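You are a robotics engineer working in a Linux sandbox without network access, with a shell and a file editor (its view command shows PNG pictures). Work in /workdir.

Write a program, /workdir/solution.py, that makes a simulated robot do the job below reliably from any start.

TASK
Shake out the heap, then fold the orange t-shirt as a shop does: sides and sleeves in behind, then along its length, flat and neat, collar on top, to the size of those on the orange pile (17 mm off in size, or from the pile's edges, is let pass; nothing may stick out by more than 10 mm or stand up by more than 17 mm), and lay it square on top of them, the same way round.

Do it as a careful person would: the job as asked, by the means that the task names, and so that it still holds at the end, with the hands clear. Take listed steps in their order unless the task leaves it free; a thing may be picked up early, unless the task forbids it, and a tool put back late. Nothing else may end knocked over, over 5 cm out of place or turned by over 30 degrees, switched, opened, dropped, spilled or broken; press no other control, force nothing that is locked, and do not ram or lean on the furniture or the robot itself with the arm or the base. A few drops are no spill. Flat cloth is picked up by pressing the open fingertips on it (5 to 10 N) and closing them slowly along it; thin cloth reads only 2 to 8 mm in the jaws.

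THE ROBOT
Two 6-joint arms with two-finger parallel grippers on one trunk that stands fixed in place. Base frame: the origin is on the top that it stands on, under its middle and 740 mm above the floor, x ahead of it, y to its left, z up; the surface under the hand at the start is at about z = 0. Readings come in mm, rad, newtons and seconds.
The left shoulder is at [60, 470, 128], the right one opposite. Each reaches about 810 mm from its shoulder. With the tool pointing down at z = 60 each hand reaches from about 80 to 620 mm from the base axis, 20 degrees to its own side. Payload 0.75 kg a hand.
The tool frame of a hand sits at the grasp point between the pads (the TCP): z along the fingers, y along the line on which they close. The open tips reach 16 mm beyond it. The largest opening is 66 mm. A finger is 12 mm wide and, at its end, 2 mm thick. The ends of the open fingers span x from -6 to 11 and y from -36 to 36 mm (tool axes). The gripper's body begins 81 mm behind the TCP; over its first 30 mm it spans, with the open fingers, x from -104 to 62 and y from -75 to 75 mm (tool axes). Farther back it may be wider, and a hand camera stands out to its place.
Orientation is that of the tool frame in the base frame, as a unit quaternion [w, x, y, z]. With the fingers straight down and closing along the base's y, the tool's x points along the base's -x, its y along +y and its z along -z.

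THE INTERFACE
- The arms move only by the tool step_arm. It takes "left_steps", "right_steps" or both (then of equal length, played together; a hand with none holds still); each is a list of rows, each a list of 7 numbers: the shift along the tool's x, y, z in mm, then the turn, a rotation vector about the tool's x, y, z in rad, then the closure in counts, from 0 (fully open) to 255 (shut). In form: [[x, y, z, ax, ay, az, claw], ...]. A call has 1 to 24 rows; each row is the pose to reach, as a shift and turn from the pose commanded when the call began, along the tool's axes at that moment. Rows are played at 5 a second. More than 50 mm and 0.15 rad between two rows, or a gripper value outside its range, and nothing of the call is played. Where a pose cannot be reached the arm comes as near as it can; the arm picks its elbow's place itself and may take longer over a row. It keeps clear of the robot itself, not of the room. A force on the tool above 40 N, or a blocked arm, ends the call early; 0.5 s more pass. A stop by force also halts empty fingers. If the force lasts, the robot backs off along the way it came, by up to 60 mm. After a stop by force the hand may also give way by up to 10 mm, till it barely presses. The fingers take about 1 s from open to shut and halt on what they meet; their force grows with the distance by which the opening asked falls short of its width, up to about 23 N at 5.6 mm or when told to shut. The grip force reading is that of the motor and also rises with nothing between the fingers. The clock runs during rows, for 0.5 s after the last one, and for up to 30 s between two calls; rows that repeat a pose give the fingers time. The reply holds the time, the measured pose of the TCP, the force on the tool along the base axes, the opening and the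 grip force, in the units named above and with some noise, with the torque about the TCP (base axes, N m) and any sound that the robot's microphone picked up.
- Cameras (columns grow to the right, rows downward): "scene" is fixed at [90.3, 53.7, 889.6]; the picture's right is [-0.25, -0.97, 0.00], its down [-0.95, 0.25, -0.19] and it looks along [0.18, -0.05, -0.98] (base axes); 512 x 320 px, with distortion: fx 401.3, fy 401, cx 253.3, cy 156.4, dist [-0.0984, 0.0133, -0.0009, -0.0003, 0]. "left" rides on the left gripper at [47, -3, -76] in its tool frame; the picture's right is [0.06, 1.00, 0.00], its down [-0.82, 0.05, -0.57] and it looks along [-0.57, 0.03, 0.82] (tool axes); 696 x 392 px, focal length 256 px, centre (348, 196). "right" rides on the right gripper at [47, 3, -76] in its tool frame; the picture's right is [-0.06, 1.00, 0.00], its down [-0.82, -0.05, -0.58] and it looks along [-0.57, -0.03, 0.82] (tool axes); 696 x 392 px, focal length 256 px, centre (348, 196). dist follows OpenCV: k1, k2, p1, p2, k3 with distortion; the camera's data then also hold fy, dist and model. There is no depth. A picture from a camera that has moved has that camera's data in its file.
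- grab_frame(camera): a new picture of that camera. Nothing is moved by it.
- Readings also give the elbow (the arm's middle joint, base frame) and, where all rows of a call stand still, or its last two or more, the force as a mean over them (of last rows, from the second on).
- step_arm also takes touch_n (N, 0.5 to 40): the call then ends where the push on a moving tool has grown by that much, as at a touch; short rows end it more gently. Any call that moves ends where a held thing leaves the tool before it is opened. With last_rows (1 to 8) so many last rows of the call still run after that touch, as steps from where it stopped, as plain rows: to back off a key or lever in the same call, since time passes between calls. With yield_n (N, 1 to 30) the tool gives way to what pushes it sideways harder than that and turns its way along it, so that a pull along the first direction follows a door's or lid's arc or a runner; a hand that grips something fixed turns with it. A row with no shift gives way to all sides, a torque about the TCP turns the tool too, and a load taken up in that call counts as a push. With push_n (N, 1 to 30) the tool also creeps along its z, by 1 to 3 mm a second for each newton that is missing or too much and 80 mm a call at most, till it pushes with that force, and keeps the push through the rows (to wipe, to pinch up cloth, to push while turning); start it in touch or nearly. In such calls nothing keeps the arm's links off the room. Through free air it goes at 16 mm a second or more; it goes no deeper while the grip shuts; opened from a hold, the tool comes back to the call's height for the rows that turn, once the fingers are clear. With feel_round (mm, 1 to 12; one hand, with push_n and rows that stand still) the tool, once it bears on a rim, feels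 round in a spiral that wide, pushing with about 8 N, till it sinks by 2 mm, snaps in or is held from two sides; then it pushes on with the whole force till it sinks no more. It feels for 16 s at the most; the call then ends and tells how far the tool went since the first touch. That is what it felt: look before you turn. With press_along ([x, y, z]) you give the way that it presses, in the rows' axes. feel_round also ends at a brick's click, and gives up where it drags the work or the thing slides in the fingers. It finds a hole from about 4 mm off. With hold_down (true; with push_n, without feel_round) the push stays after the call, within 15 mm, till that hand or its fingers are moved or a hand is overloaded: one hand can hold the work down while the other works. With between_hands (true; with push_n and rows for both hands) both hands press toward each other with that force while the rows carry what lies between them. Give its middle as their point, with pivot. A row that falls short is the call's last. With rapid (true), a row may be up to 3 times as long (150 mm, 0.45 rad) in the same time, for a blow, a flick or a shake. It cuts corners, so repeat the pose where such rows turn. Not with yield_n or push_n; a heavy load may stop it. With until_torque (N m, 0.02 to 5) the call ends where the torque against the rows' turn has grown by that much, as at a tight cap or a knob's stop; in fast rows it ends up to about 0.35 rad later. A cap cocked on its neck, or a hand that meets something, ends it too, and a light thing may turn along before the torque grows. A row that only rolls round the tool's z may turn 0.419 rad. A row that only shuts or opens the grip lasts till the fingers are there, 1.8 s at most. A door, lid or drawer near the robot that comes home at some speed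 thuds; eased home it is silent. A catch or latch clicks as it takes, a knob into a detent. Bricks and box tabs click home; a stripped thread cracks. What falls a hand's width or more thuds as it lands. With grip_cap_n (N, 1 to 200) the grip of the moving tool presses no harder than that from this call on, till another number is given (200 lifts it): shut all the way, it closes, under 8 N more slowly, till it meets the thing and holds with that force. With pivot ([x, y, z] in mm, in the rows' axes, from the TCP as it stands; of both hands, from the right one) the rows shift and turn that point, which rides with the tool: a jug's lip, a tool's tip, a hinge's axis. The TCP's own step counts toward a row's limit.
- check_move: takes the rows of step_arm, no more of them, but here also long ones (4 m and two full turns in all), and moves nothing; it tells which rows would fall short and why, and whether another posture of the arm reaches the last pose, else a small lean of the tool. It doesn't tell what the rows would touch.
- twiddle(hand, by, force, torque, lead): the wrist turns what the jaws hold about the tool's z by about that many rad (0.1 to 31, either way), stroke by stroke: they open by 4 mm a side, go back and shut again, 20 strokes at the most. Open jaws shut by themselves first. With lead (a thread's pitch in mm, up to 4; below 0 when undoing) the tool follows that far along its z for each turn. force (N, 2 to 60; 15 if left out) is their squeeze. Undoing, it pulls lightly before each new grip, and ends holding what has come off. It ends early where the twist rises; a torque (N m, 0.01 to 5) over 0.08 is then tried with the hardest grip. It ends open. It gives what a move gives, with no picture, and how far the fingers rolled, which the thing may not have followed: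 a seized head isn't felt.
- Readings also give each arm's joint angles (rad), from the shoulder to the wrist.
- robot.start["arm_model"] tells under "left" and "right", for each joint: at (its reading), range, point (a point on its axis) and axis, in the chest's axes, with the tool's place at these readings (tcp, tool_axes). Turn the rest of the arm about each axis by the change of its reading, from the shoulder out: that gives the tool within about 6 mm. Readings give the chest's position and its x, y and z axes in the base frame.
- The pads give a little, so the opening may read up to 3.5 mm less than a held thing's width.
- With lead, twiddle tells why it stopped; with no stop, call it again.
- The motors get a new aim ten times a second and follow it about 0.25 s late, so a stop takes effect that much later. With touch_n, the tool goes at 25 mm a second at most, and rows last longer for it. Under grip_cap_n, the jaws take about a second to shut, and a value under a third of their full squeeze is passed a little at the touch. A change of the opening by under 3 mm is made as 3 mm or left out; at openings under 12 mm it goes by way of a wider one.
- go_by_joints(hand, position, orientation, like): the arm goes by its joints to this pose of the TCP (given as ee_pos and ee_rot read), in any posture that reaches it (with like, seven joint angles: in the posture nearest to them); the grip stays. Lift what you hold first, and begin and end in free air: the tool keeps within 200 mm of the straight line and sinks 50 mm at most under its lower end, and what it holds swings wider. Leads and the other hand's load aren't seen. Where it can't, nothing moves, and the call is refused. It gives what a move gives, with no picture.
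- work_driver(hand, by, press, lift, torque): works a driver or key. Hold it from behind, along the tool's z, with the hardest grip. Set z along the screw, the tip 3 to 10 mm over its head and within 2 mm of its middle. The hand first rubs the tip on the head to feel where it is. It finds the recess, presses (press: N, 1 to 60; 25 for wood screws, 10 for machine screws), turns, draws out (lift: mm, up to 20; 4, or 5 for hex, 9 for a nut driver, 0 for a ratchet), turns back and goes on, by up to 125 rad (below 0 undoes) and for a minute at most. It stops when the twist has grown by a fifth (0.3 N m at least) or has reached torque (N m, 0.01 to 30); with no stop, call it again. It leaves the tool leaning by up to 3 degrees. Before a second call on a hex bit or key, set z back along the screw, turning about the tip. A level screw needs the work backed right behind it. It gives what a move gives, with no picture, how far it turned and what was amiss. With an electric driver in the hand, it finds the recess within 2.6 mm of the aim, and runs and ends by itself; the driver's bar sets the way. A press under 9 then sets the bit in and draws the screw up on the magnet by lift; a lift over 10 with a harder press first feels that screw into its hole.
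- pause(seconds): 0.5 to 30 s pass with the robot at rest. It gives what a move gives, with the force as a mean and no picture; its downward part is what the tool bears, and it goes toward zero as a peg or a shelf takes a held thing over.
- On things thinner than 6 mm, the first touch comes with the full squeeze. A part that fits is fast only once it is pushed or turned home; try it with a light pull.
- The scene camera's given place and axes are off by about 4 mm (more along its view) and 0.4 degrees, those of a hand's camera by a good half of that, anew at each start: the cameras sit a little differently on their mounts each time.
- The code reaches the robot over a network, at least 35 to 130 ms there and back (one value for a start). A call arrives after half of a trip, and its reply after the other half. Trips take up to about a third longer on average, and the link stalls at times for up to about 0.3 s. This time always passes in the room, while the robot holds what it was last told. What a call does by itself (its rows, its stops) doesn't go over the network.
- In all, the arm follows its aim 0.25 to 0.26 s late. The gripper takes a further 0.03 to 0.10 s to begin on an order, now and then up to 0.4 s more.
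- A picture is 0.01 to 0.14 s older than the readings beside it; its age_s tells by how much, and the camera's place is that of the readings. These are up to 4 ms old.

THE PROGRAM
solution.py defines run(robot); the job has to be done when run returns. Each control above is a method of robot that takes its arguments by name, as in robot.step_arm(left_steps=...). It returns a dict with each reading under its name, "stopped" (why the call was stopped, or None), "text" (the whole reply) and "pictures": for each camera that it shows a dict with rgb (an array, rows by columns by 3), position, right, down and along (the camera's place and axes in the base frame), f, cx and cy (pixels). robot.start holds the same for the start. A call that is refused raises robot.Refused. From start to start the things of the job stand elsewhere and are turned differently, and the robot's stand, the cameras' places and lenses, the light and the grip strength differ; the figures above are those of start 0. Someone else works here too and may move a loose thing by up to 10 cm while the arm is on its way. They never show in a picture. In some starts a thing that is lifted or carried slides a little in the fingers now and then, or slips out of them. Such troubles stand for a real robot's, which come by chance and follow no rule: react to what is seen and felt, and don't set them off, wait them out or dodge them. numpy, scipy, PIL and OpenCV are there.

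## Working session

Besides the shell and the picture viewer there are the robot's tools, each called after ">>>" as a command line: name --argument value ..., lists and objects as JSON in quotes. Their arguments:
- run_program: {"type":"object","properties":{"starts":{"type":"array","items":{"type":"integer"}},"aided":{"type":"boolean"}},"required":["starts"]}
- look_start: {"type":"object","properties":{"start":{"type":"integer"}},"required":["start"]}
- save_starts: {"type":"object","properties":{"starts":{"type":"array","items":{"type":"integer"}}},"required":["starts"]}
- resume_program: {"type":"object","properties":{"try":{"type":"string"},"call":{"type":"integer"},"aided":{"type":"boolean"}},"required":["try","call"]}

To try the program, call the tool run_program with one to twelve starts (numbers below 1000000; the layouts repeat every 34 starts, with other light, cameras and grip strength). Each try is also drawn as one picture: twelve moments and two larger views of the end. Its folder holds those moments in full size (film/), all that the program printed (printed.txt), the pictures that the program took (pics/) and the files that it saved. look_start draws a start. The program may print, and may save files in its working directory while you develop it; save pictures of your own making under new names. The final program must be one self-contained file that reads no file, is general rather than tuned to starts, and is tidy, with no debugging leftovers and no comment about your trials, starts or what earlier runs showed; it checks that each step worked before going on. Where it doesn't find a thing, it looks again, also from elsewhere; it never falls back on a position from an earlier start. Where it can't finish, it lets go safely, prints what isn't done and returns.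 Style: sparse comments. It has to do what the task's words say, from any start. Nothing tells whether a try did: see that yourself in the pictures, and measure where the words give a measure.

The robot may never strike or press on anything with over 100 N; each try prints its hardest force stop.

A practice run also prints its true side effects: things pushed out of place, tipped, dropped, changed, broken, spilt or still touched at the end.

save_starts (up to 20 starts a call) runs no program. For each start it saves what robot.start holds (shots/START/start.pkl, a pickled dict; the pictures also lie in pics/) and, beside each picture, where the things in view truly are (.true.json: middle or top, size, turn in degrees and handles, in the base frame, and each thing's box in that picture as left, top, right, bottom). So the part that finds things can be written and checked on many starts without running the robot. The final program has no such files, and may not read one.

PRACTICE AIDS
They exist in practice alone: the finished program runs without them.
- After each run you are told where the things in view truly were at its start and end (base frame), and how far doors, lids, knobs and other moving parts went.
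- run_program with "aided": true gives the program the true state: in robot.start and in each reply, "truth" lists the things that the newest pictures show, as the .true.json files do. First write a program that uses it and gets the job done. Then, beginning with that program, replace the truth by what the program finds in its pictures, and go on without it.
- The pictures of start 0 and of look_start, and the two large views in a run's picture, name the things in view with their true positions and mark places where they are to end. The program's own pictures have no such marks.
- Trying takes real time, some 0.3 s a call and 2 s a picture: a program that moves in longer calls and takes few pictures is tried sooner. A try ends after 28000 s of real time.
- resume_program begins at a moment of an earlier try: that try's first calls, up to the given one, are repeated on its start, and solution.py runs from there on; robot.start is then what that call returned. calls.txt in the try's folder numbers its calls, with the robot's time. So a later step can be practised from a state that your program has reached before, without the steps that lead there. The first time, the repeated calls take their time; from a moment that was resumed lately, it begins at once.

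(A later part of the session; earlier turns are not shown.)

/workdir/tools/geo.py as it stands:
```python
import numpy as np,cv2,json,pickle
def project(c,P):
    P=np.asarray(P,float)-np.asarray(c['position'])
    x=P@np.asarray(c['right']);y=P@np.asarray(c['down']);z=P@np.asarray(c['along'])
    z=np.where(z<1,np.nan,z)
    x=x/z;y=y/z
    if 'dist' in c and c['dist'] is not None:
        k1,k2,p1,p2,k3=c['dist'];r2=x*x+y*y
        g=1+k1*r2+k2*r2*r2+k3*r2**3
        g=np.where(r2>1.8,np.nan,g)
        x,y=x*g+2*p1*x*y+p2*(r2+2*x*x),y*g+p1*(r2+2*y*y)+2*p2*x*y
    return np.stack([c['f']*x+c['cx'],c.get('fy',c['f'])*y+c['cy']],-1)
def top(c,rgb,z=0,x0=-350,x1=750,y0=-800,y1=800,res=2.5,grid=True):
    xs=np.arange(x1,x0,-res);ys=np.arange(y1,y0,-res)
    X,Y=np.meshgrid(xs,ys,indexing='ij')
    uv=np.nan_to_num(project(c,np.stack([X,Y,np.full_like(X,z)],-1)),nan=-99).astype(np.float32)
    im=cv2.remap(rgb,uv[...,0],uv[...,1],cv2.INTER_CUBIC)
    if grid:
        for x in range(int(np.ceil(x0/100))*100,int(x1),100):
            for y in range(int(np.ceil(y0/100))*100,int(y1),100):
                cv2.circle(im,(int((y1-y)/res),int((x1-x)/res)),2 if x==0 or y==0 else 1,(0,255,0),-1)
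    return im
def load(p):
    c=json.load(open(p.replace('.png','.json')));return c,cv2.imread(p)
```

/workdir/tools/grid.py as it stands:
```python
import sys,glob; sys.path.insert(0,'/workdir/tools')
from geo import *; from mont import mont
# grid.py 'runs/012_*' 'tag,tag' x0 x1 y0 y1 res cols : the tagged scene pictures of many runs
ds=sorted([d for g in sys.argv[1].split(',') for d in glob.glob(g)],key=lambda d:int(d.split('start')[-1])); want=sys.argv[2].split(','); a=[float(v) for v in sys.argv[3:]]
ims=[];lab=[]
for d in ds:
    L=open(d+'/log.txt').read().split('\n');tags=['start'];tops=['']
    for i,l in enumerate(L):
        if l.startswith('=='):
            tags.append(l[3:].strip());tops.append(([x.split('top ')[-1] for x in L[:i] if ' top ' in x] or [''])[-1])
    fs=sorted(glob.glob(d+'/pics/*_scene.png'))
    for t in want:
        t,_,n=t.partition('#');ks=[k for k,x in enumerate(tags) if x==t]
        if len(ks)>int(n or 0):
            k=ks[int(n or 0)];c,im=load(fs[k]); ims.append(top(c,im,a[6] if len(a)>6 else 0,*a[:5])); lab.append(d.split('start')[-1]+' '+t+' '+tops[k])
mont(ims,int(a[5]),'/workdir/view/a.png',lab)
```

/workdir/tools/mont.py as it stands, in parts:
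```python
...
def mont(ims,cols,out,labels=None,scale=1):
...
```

View /workdir/view/b.png

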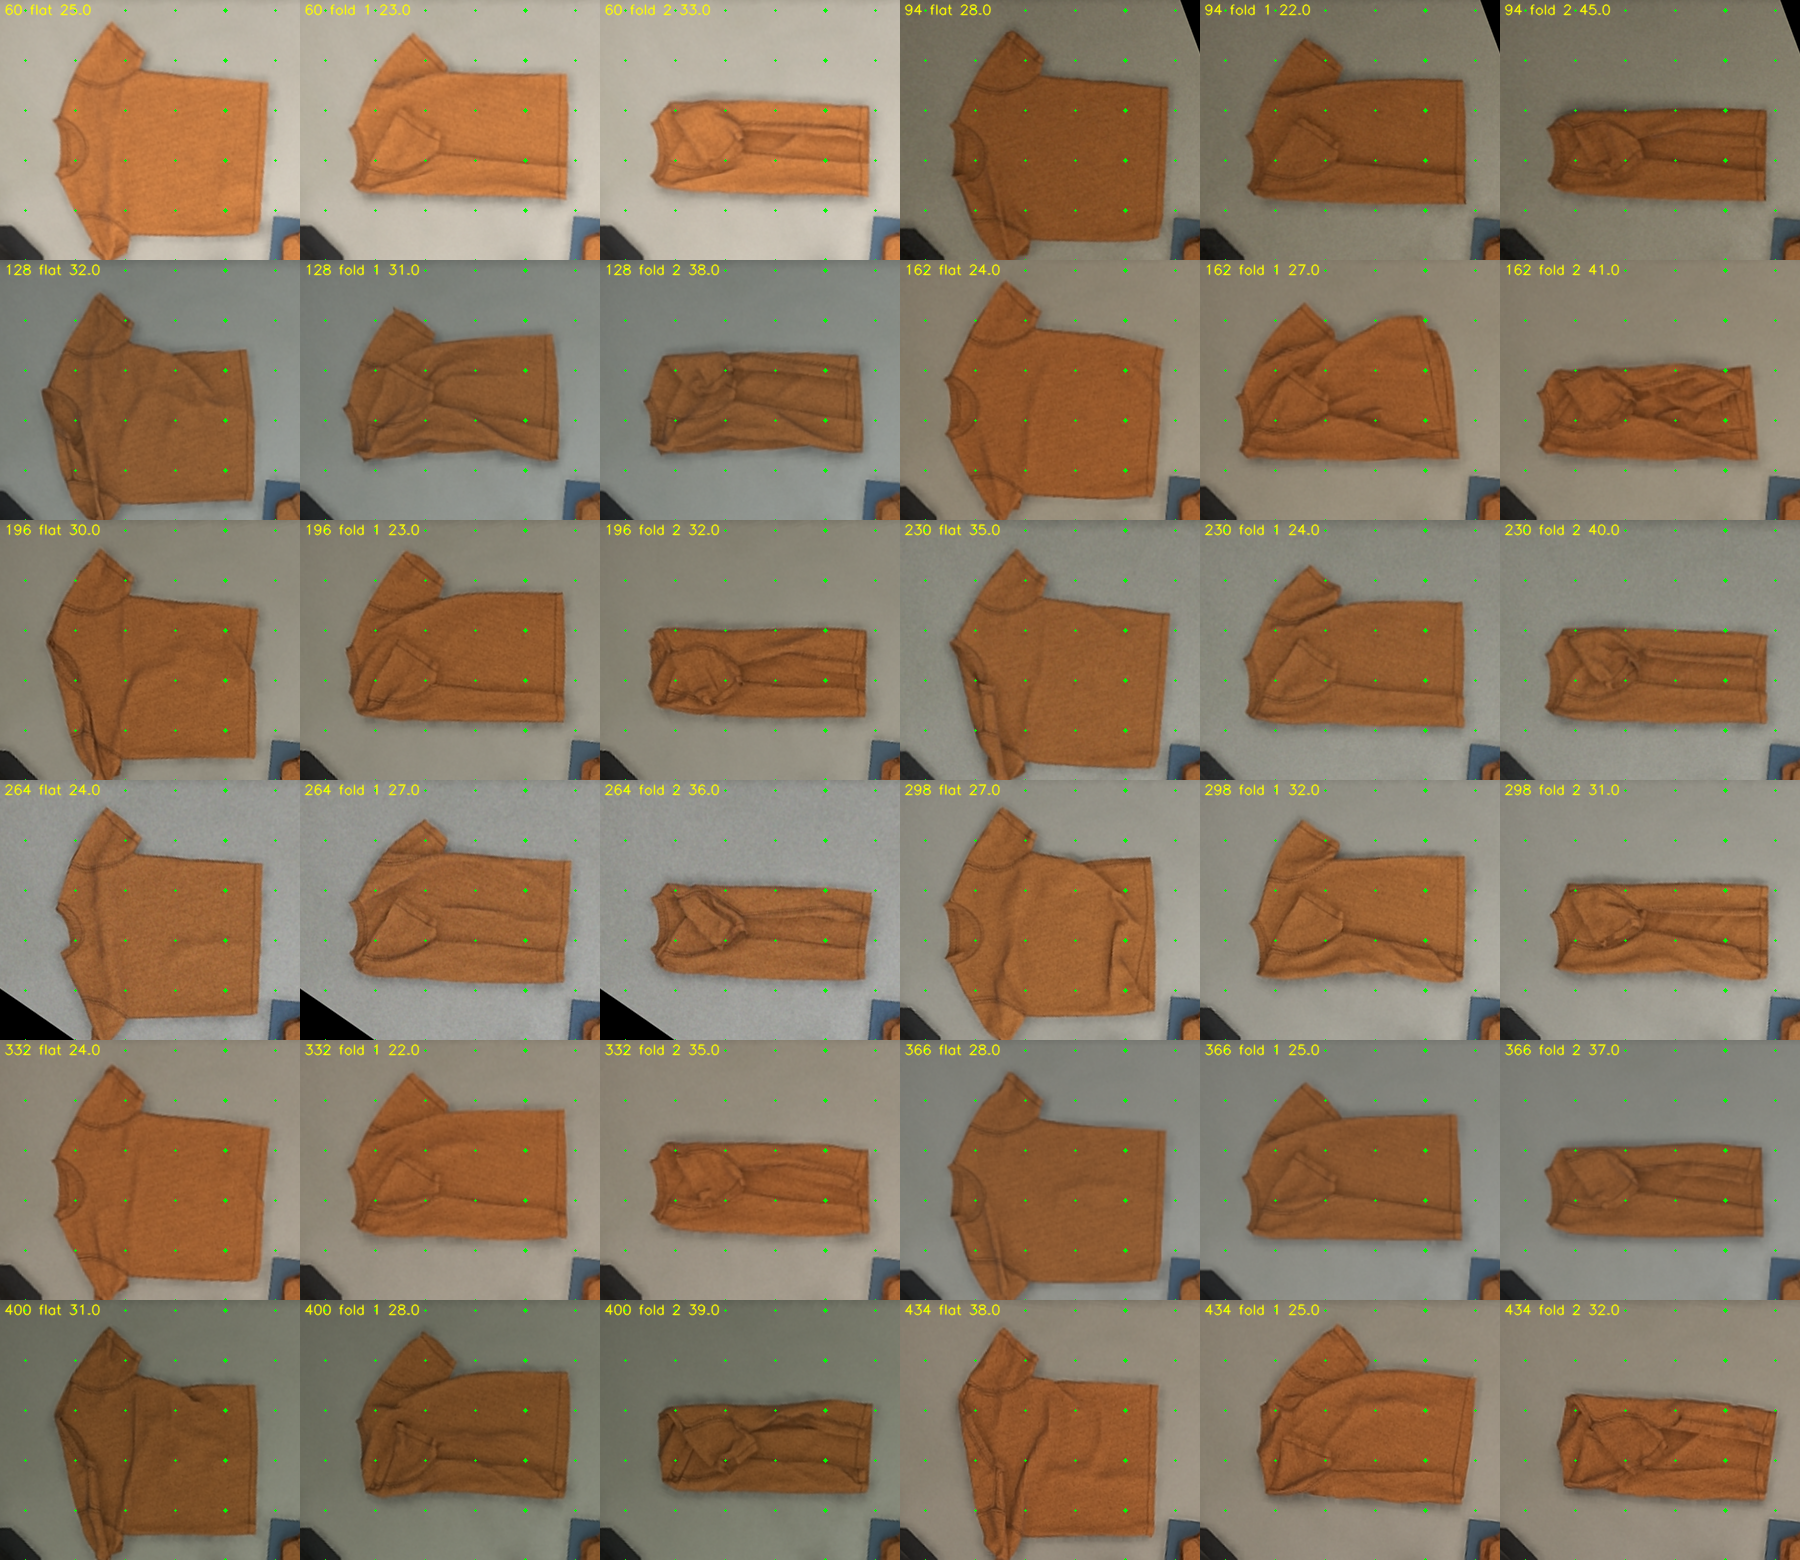

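View /workdir/view/c.png

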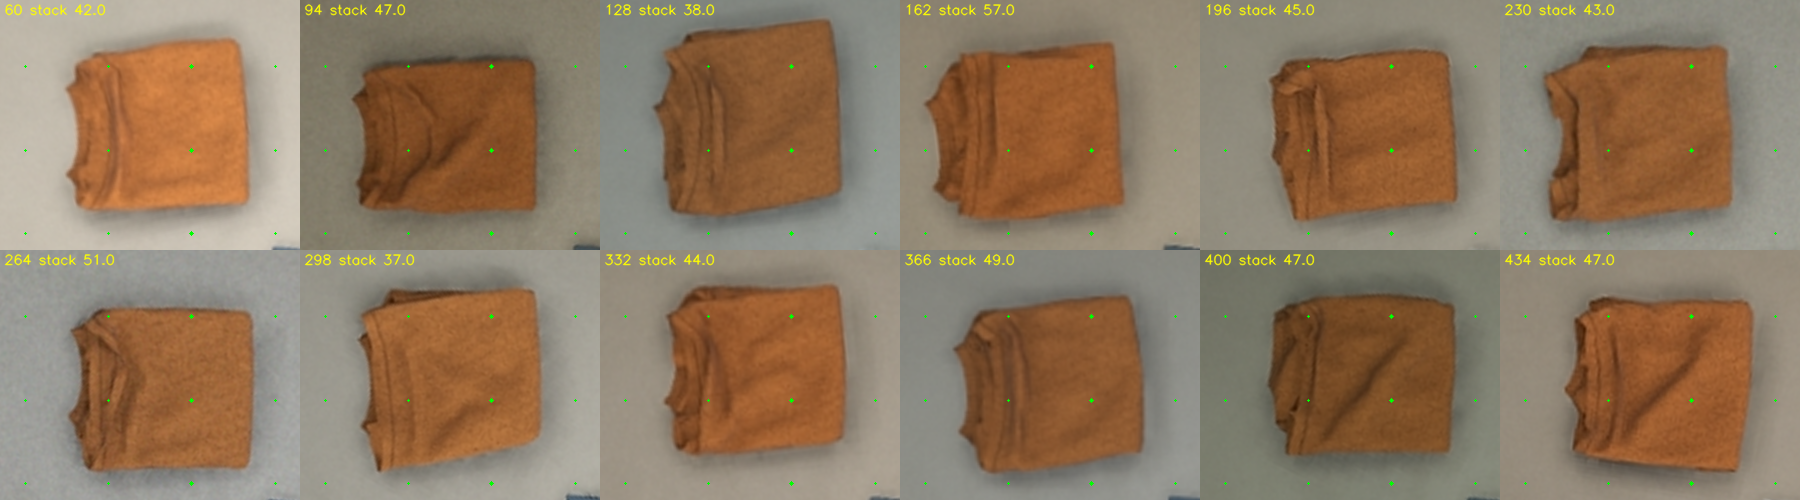

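View /workdir/view/a.png

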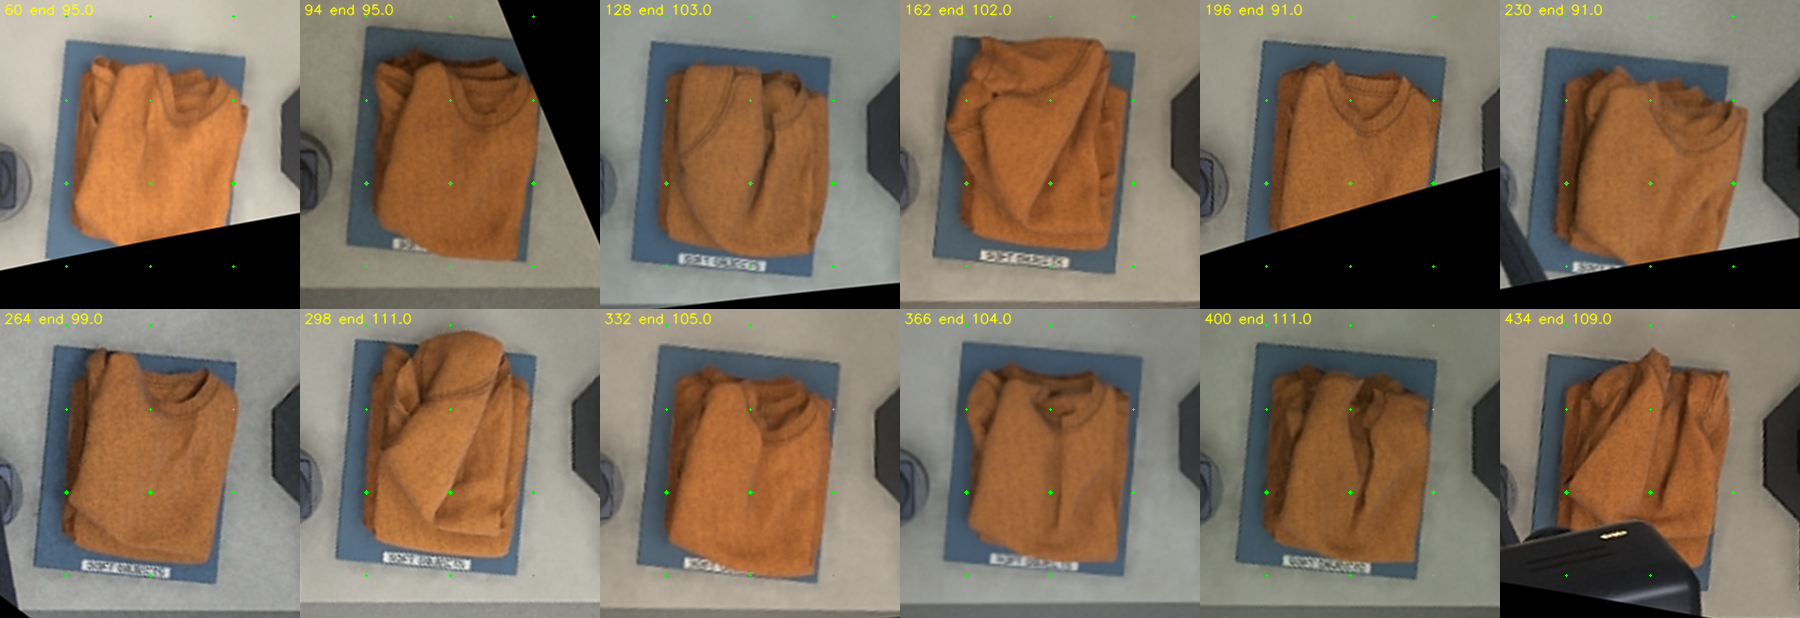

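```bash
cd /workdir; python tools/grid.py 'runs/013_*' 'stack hung,on pile' -200 520 -400 300 2.4 6 150; cp view/a.png view/b.png; for s in 60 94 196 230; do echo $s; sed -n '/^== fold 2/,$p' runs/013_start$s/log.txt | grep -v truth | cut -c1-190; done | head -120; ls runs/013_start196/pics | grep png | tail -22 | tr '\n' ' '; ls runs/013_start196/film
```

```text
60
== fold 2
strip width -150 177
strip width 0 184
strip width 150 176
strip length 430
[t=95.2 r=1861] 21r  | l [202,-25,205] e[0,2,3] op 66.1 F[-1,13,-5] | r [429,-151,205] e[2,-6,4] op 65.8 F[-11,-7,-5]
[t=97.0 r=1866] 6r  | l [239,-68,42] e[0,1,8] op 47.8 F[1,-4,3] | r [386,-80,42] e[5,-6,9] op 47.3 F[1,1,2]
    resync left 5
    resync right 6
    align left [-8. 10.] rim -1.5
    align right [-2. -6.] rim 1.5
[t=101.3 r=1986] 17r {'push_n': 5} | l [230,-66,28] e[8,1,-7] op 6.7 F[-1,4,7] | r [388,-75,28] e[-1,-2,-13] op 8.4 F[-3,-3,8]
[t=102.6 r=2025] 1r  | l [235,-64,45] e[0,6,-13] op 4.9 F[0,5,-3] | r [381,-72,45] e[1,-8,-20] op 7.0 F[0,-1,-3]
SCOOP left (0.1, 48, 9, 0) op 4.9 in 14 side -3
SCOOP right (0.1, 48, 9, 0) op 7.0 in 17 side 1
[t=104.6 r=2099] 7r  | l [229,-166,162] e[2,6,-1] op 4.6 F[-1,15,-4] | r [387,-190,165] e[2,-1,-10] op 6.7 F[7,6,1]
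== dragged
collar moved -187 29
[t=107.8 r=2214] 12r  | l [239,102,77] e[-1,0,-2] op 4.3 F[4,-7,-1] | r [387,76,79] e[2,-7,-3] op 6.7 F[-8,-12,-2]
[t=108.7 r=2251] 2r  | l [241,105,48] e[-1,1,8] op 4.3 F[-1,2,2] | r [386,87,49] e[2,-7,-2] op 6.7 F[-6,-10,1]
== hem over
[t=110.9 r=2322] 7r  | l [242,143,150] e[-3,3,-7] op 33.6 F[1,-1,-5] | r [384,130,147] e[4,-4,-31] op 33.9 F[8,14,1]
[t=116.3 r=2334] 24r  | l [323,622,259] e[-4,0,1] op 66.1 F[-5,-3,-5] | r [335,-419,259] e[5,-1,-2] op 65.8 F[6,2,2]
[t=117.0 r=2337] 1r  | l [330,640,260] e[-4,0,1] op 66.1 F[-4,-4,-6] | r [330,-440,260] e[7,-2,-2] op 65.8 F[7,1,3]
== stack
[t=120.7 r=2345] 15r  | r [-100,-263,97] e[5,-4,0] op 65.8 F[0,1,3]
pile [  33. -202.] [ 0.9945219  -0.10452846] off [0. 0.] None None
[t=122.1 r=2350] 4r  | r [0,-199,216] e[1,-5,-12] op 65.8 F[0,2,-4]
stack 194 216
[t=125.3 r=2357] 13r  | r [430,-77,75] e[2,-4,5] op 65.8 F[1,0,3]
    corner offset [-8. -6.]
[t=127.2 r=2362] 6r  | r [328,-54,48] e[7,-4,5] op 61.8 F[1,0,2]
    resync right 2
    align right [-6. -4.] rim -0.5
[t=131.7 r=2484] 17r {'push_n': 5,'press_along': [-9.555494098820077e-17,-0.2955202066613395,0.9553364891256059]} | r [325,-48,28] e[5,0,-16] op 4.6 F[-2,-1,10]
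[t=132.7 r=2517] 2r  | r [325,-48,60] e[1,-7,-21] op 4.1 F[-1,0,-4]
SCOOP right (0.3, 62, 8, 0) op 4.1 in 26 side -1
[t=135.2 r=2628] 9r  | r [312,95,311] e[6,3,-28] op 4.1 F[6,15,4]
== stack hung
[t=138.6 r=2730] 14r  | r [157,-214,281] e[4,-2,-4] op 3.5 F[4,6,4]
[t=141.1 r=2838] 9r  | r [-59,-192,90] e[8,-6,-4] op 3.5 F[6,-4,0]
[t=142.0 r=2874] 2r  | r [-74,-185,77] e[9,-5,-3] op 3.5 F[5,-4,1]
== on pile
[t=144.1 r=2926] 7r  | r [-129,-179,184] e[2,-3,-20] op 39.7 F[0,1,-4]
[t=145.9 r=2930] 6r  | r [13,-197,316] e[-1,1,-11] op 65.8 F[0,0,-3]
[t=146.9 r=2934] 2r  | r [73,-203,316] e[1,3,-6] op 65.8 F[0,7,3]
[t=149.5 r=2940] 10r  | l [330,640,260] e[-3,2,2] op 66.1 F[-1,-1,-1] | r [330,-440,260] e[-2,-3,3] op 65.8 F[-4,-1,-2]
== end
94
== fold 2
strip width -150 180
strip width 0 179
strip width 150 166
strip length 432
[t=99.7 r=2109] 21r  | l [194,-21,205] e[-1,5,2] op 65.8 F[-1,13,-5] | r [424,-145,205] e[0,-4,3] op 66.0 F[-10,-7,-5]
[t=101.5 r=2113] 6r  | l [230,-64,42] e[2,2,7] op 48.1 F[0,-3,3] | r [384,-77,42] e[4,-2,8] op 47.7 F[1,1,3]
    resync left 4
    resync right 5
    align left [-6. 12.] rim -1.3
    align right [-2. -6.] rim 1.5
[t=106.1 r=2263] 17r {'push_n': 5} | l [220,-59,28] e[9,3,-8] op 6.0 F[1,-6,10] | r [383,-73,28] e[-3,2,-14] op 6.8 F[0,-3,11]
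[t=107.4 r=2313] 1r  | l [225,-57,45] e[1,7,-13] op 5.5 F[0,3,-4] | r [376,-71,45] e[0,-5,-18] op 3.4 F[9,9,-1]
SCOOP left (0.1, 48, 9, 0) op 5.5 in 15 side -2
SCOOP right (0.1, 48, 9, 0) op 3.4 in 17 side 2
[t=109.6 r=2385] 6r  | l [223,-157,163] e[4,1,-9] op 5.0 F[2,-12,2] | r [383,-185,165] e[1,2,-12] op 3.4 F[8,7,1]
== dragged
collar moved -182 29
[t=113.0 r=2521] 12r  | l [228,120,78] e[1,4,3] op 4.6 F[5,-7,-2] | r [378,90,79] e[-1,-4,-3] op 3.4 F[-7,-12,-2]
[t=114.1 r=2568] 2r  | l [228,119,48] e[2,7,9] op 4.6 F[-1,6,-1] | r [378,97,49] e[0,-3,-2] op 3.4 F[-7,-13,0]
== hem over
[t=116.5 r=2660] 7r  | l [228,157,151] e[-2,3,-3] op 34.4 F[-1,-1,-5] | r [377,141,148] e[2,-1,-29] op 34.4 F[8,14,0]
[t=122.0 r=2669] 24r  | l [330,640,260] e[-3,0,6] op 66.0 F[-6,-4,-5] | r [330,-440,260] e[3,2,0] op 66.0 F[7,2,3]
== stack
[t=125.6 r=2677] 14r  | l [284,59,315] e[0,5,7] op 66.0 F[-6,9,-8]
[t=129.2 r=2685] 14r  | l [330,640,260] e[-4,0,10] op 66.0 F[-6,-3,-4]
[t=132.8 r=2693] 15r  | r [-97,-264,97] e[3,-1,0] op 66.0 F[-1,1,3]
pile [  34. -201.] [ 0.9961947  -0.08715574] off [0. 0.] None None
[t=134.4 r=2697] 4r  | r [1,-198,216] e[-1,-2,-11] op 66.0 F[1,1,-4]
stack 179 215
[t=138.1 r=2704] 14r  | r [402,-71,74] e[3,1,6] op 66.0 F[1,0,3]
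    corner offset [-8. -6.]
[t=140.1 r=2710] 6r  | r [311,-48,54] e[2,-3,6] op 61.9 F[2,0,3]
    resync right 3
    align right [-10.  -4.] rim -0.5
[t=144.3 r=2786] 17r {'push_n': 5,'press_along': [-6.340998132911193e-17,-0.5226872289306592,0.8525245220595058]} | r [308,-38,27] e[2,-2,-16] op 7.5 F[-3,-6,8]
[t=145.7 r=2842] 2r  | r [308,-38,59] e[-1,-8,-16] op 5.0 F[1,1,-4]
SCOOP right (0.55, 62, 8, 6) op 5.0 in 25 side -1
[t=148.0 r=2941] 8r  | r [301,108,311] e[0,-1,-17] op 4.8 F[-2,-6,-4]
== stack hung
[t=151.6 r=3058] 14r  | r [158,-211,282] e[-1,3,-2] op 4.3 F[3,6,3]
[t=154.2 r=3158] 9r  | r [-59,-192,90] e[5,-4,-3] op 4.3 F[4,-5,0]
[t=155.2 r=3189] 2r  | r [-71,-187,77] e[6,-4,-2] op 4.3 F[5,-4,2]
== on pile
[t=157.5 r=3226] 7r  | r [-126,-182,184] e[-2,-1,-20] op 39.6 F[0,1,-4]
[t=159.3 r=3229] 6r  | r [14,-196,316] e[-3,3,-11] op 65.5 F[0,1,-4]
[t=160.5 r=3232] 2r  | r [74,-201,316] e[-3,5,-7] op 65.5 F[0,8,3]
[t=163.3 r=3239] 10r  | l [330,640,260] e[-2,4,11] op 66.0 F[-1,-1,0] | r [330,-440,260] e[-6,0,4] op 65.5 F[-4,-1,-3]
== end
196
== fold 2
strip width -150 175
strip width 0 175
strip width 150 167
strip length 427
[t=100.3 r=2267] 21r  | l [200,-22,205] e[4,1,-2] op 65.9 F[-2,14,-5] | r [423,-145,205] e[0,-2,3] op 65.9 F[-10,-8,-5]
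[t=102.1 r=2272] 6r  | l [236,-74,42] e[3,0,4] op 47.7 F[0,-1,3] | r [387,-81,42] e[5,-2,6] op 47.5 F[2,0,2]
    resync left 1
    resync right 3
    align left [-1.  6.] rim -1.3
    align right [  2. -10.] rim 0.5
[t=106.7 r=2397] 17r {'push_n': 5} | l [231,-65,28] e[10,1,-7] op 6.7 F[3,-13,11] | r [385,-78,28] e[-2,2,-13] op 6.0 F[-4,-3,8]
[t=108.0 r=2451] 1r  | l [236,-63,45] e[2,5,-11] op 3.6 F[-1,4,-3] | r [378,-76,45] e[0,-6,-17] op 3.4 F[-1,1,-3]
SCOOP left (0.1, 48, 9, 0) op 3.6 in 15 side -2
SCOOP right (0.1, 48, 9, 0) op 3.4 in 18 side 2
[t=110.1 r=2536] 6r  | l [235,-165,162] e[5,4,3] op 3.6 F[-1,15,-4] | r [386,-190,165] e[2,2,-7] op 3.4 F[7,6,1]
== dragged
collar moved -197 26
[t=113.5 r=2675] 12r  | l [239,88,77] e[2,0,0] op 3.6 F[4,-8,-2] | r [380,62,79] e[0,-2,6] op 3.4 F[-1,-1,2]
[t=114.7 r=2734] 2r  | l [237,91,47] e[5,0,14] op 3.6 F[2,-1,4] | r [380,67,49] e[2,0,6] op 3.4 F[0,2,3]
076_right.png 080_left.png 081_right.png 083_scene.png 084_left.png 085_right.png 088_scene.png 089_left.png 090_right.png 094_scene.png 096_right.png 098_right.png 101_right.png 103_right.png 107_right.png 109_scene.png 111_left.png 114_scene.png 115_right.png 118_right.png 120_right.png 123_scene.png 00_0s.png
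01_20s.png
02_30s.png
03_50s.png
04_64s.png
05_76s.png
06_90s.png
07_100s.png
08_115s.png
09_131s.png
10_149s.png
11_157s.png
```

View /workdir/view/b.png

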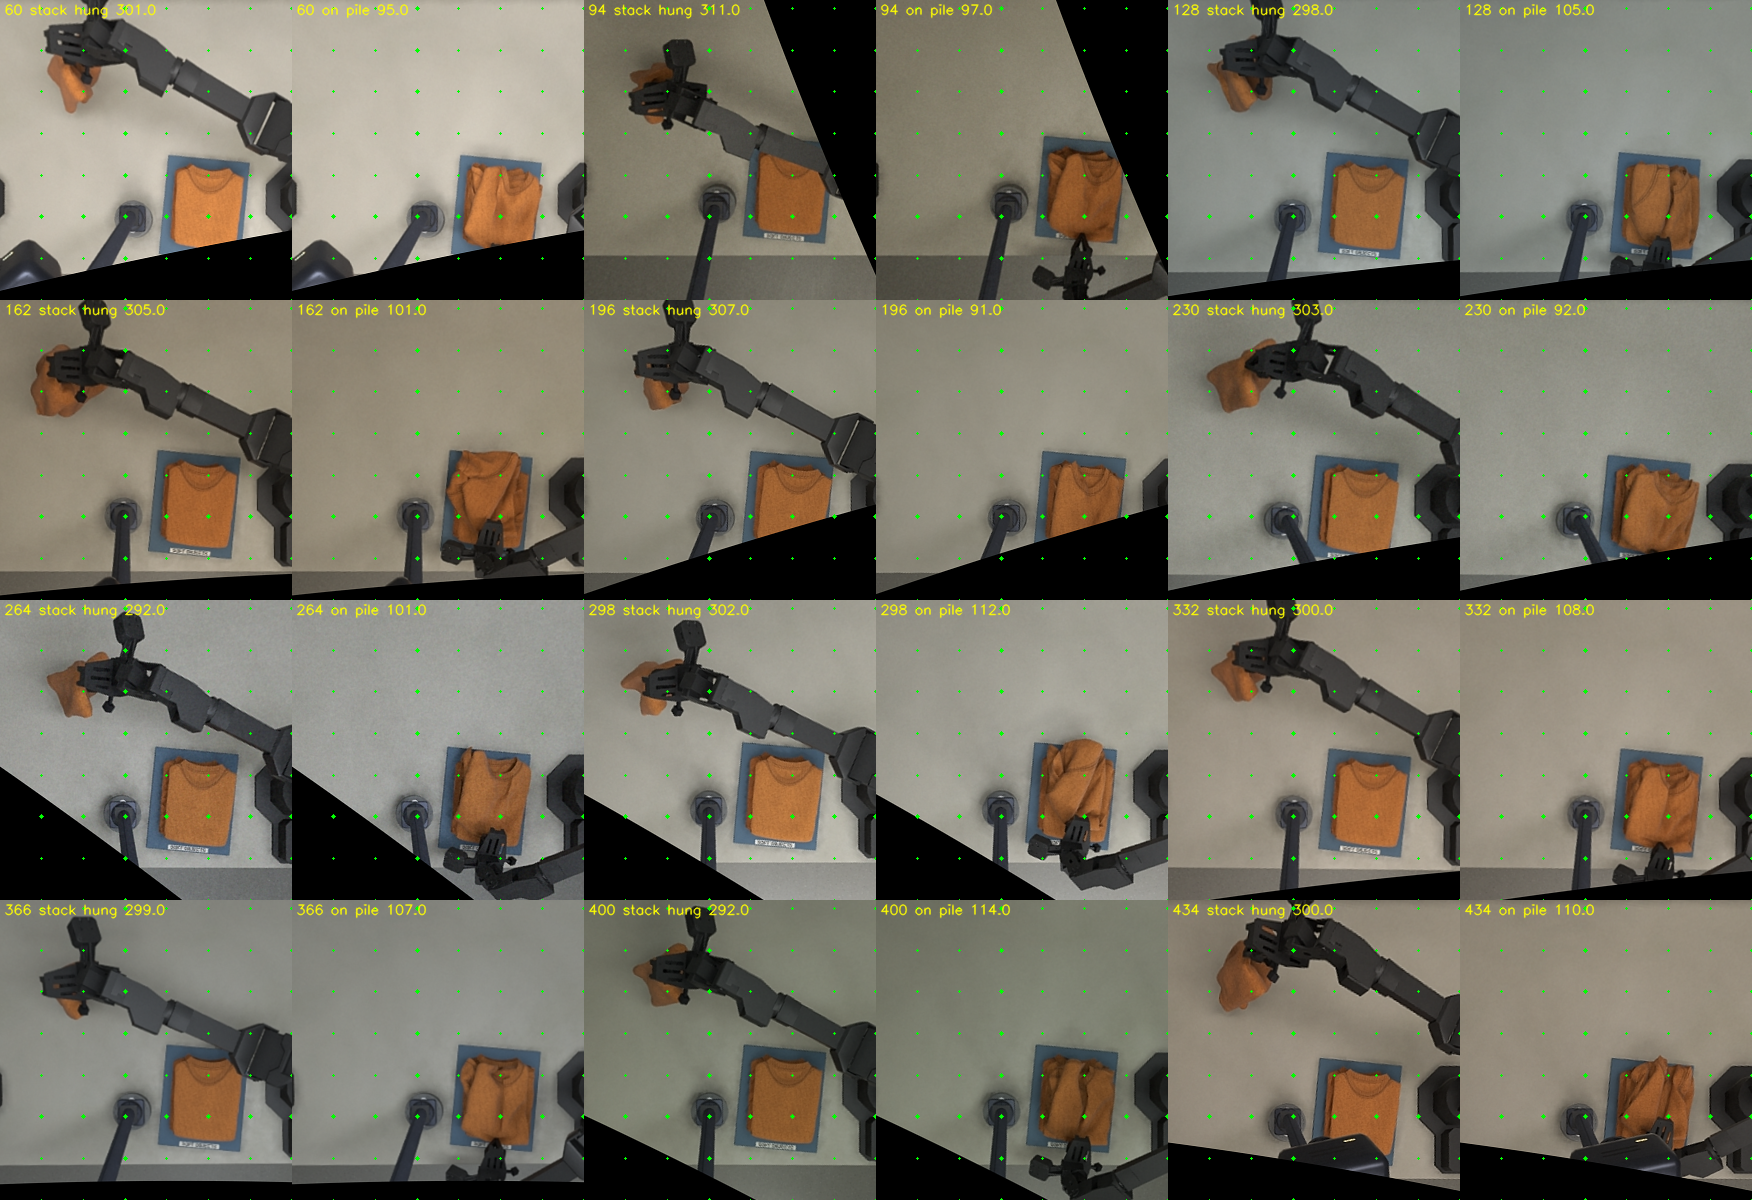

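View /workdir/runs/013_start196/film.png

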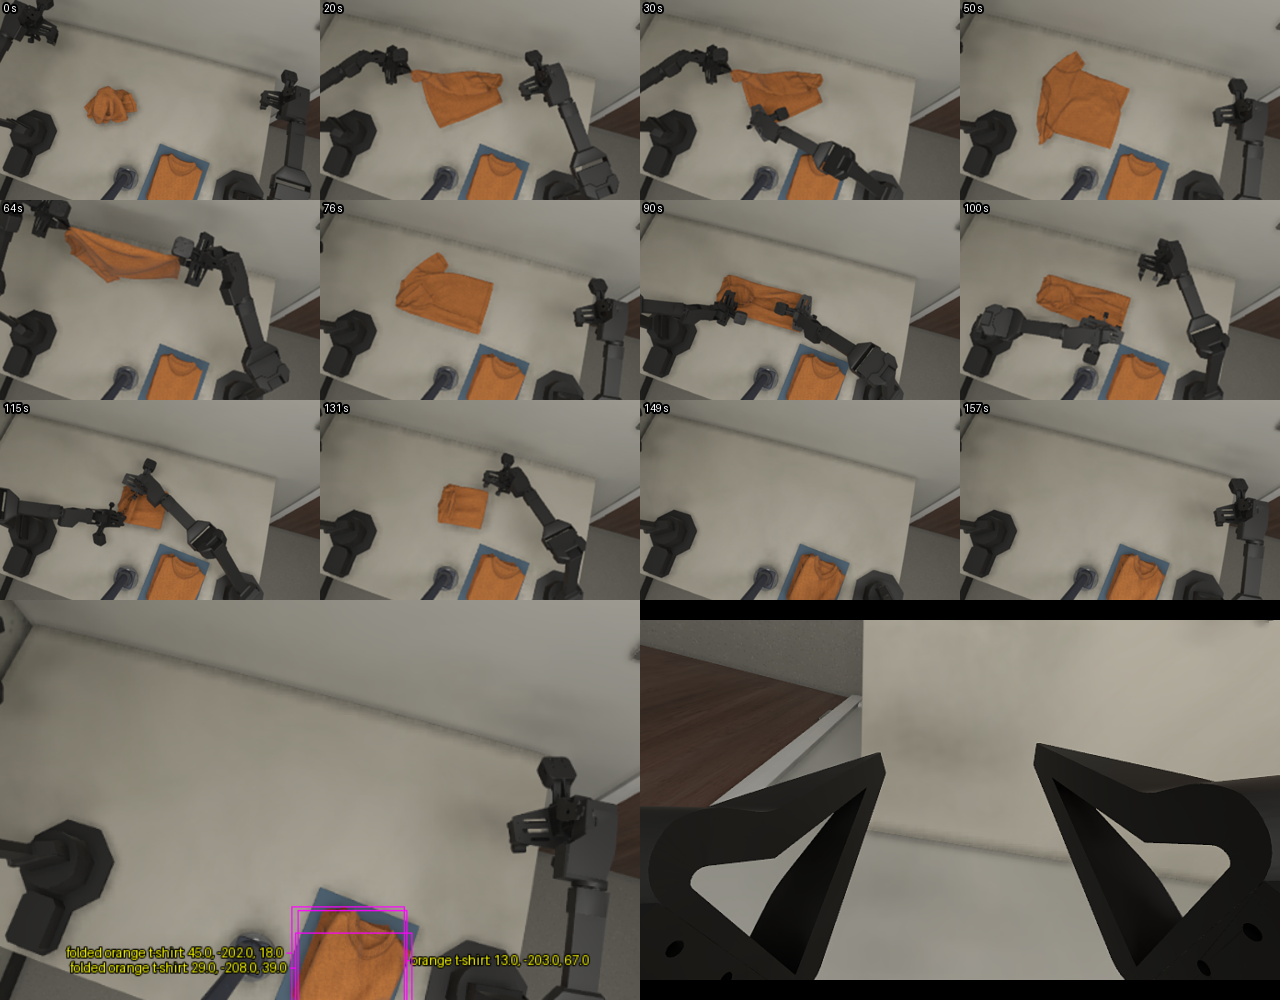

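```bash
cd /workdir; python - <<'E'
import json
for s in (196,230,60):
    last=None
    for l in open(f'runs/013_start{s}/data.jsonl'):
        r=json.loads(l)
        t=[(x['centre'],x['yaw']) for x in r.get('truth',[]) if x['name'].startswith('folded') and x['centre'][2]>30]
        if t and t!=last: print(s,round(r['time']),t,end=' | ');last=t
    print()
E
python - <<'E'
import sys,glob;sys.path.insert(0,'/workdir/tools')
import cv2;from mont import mont
ims=[];lab=[]
for s in (60,94,196,230,264,332):
    fs=sorted(glob.glob(f'/workdir/runs/013_start{s}/pics/*_right.png'))
    for f in (fs[-4],fs[-3],fs[-2]): ims.append(cv2.imread(f));lab.append(f'{s} {f[-13:]}')
mont(ims,3,'/workdir/view/a.png',lab,0.85)
E
```

```text
196 4 [([36.0, -200.0, 39.0], -94.0)] | 196 73 [([29.0, -208.0, 39.0], -100.0)] | 
230 4 [([36.0, -200.0, 39.0], -94.0)] | 230 70 [([29.0, -208.0, 39.0], -98.0)] | 
60 4 [([36.0, -200.0, 39.0], -94.0)] | 60 69 [([33.0, -202.0, 39.0], -96.0)] | 
```

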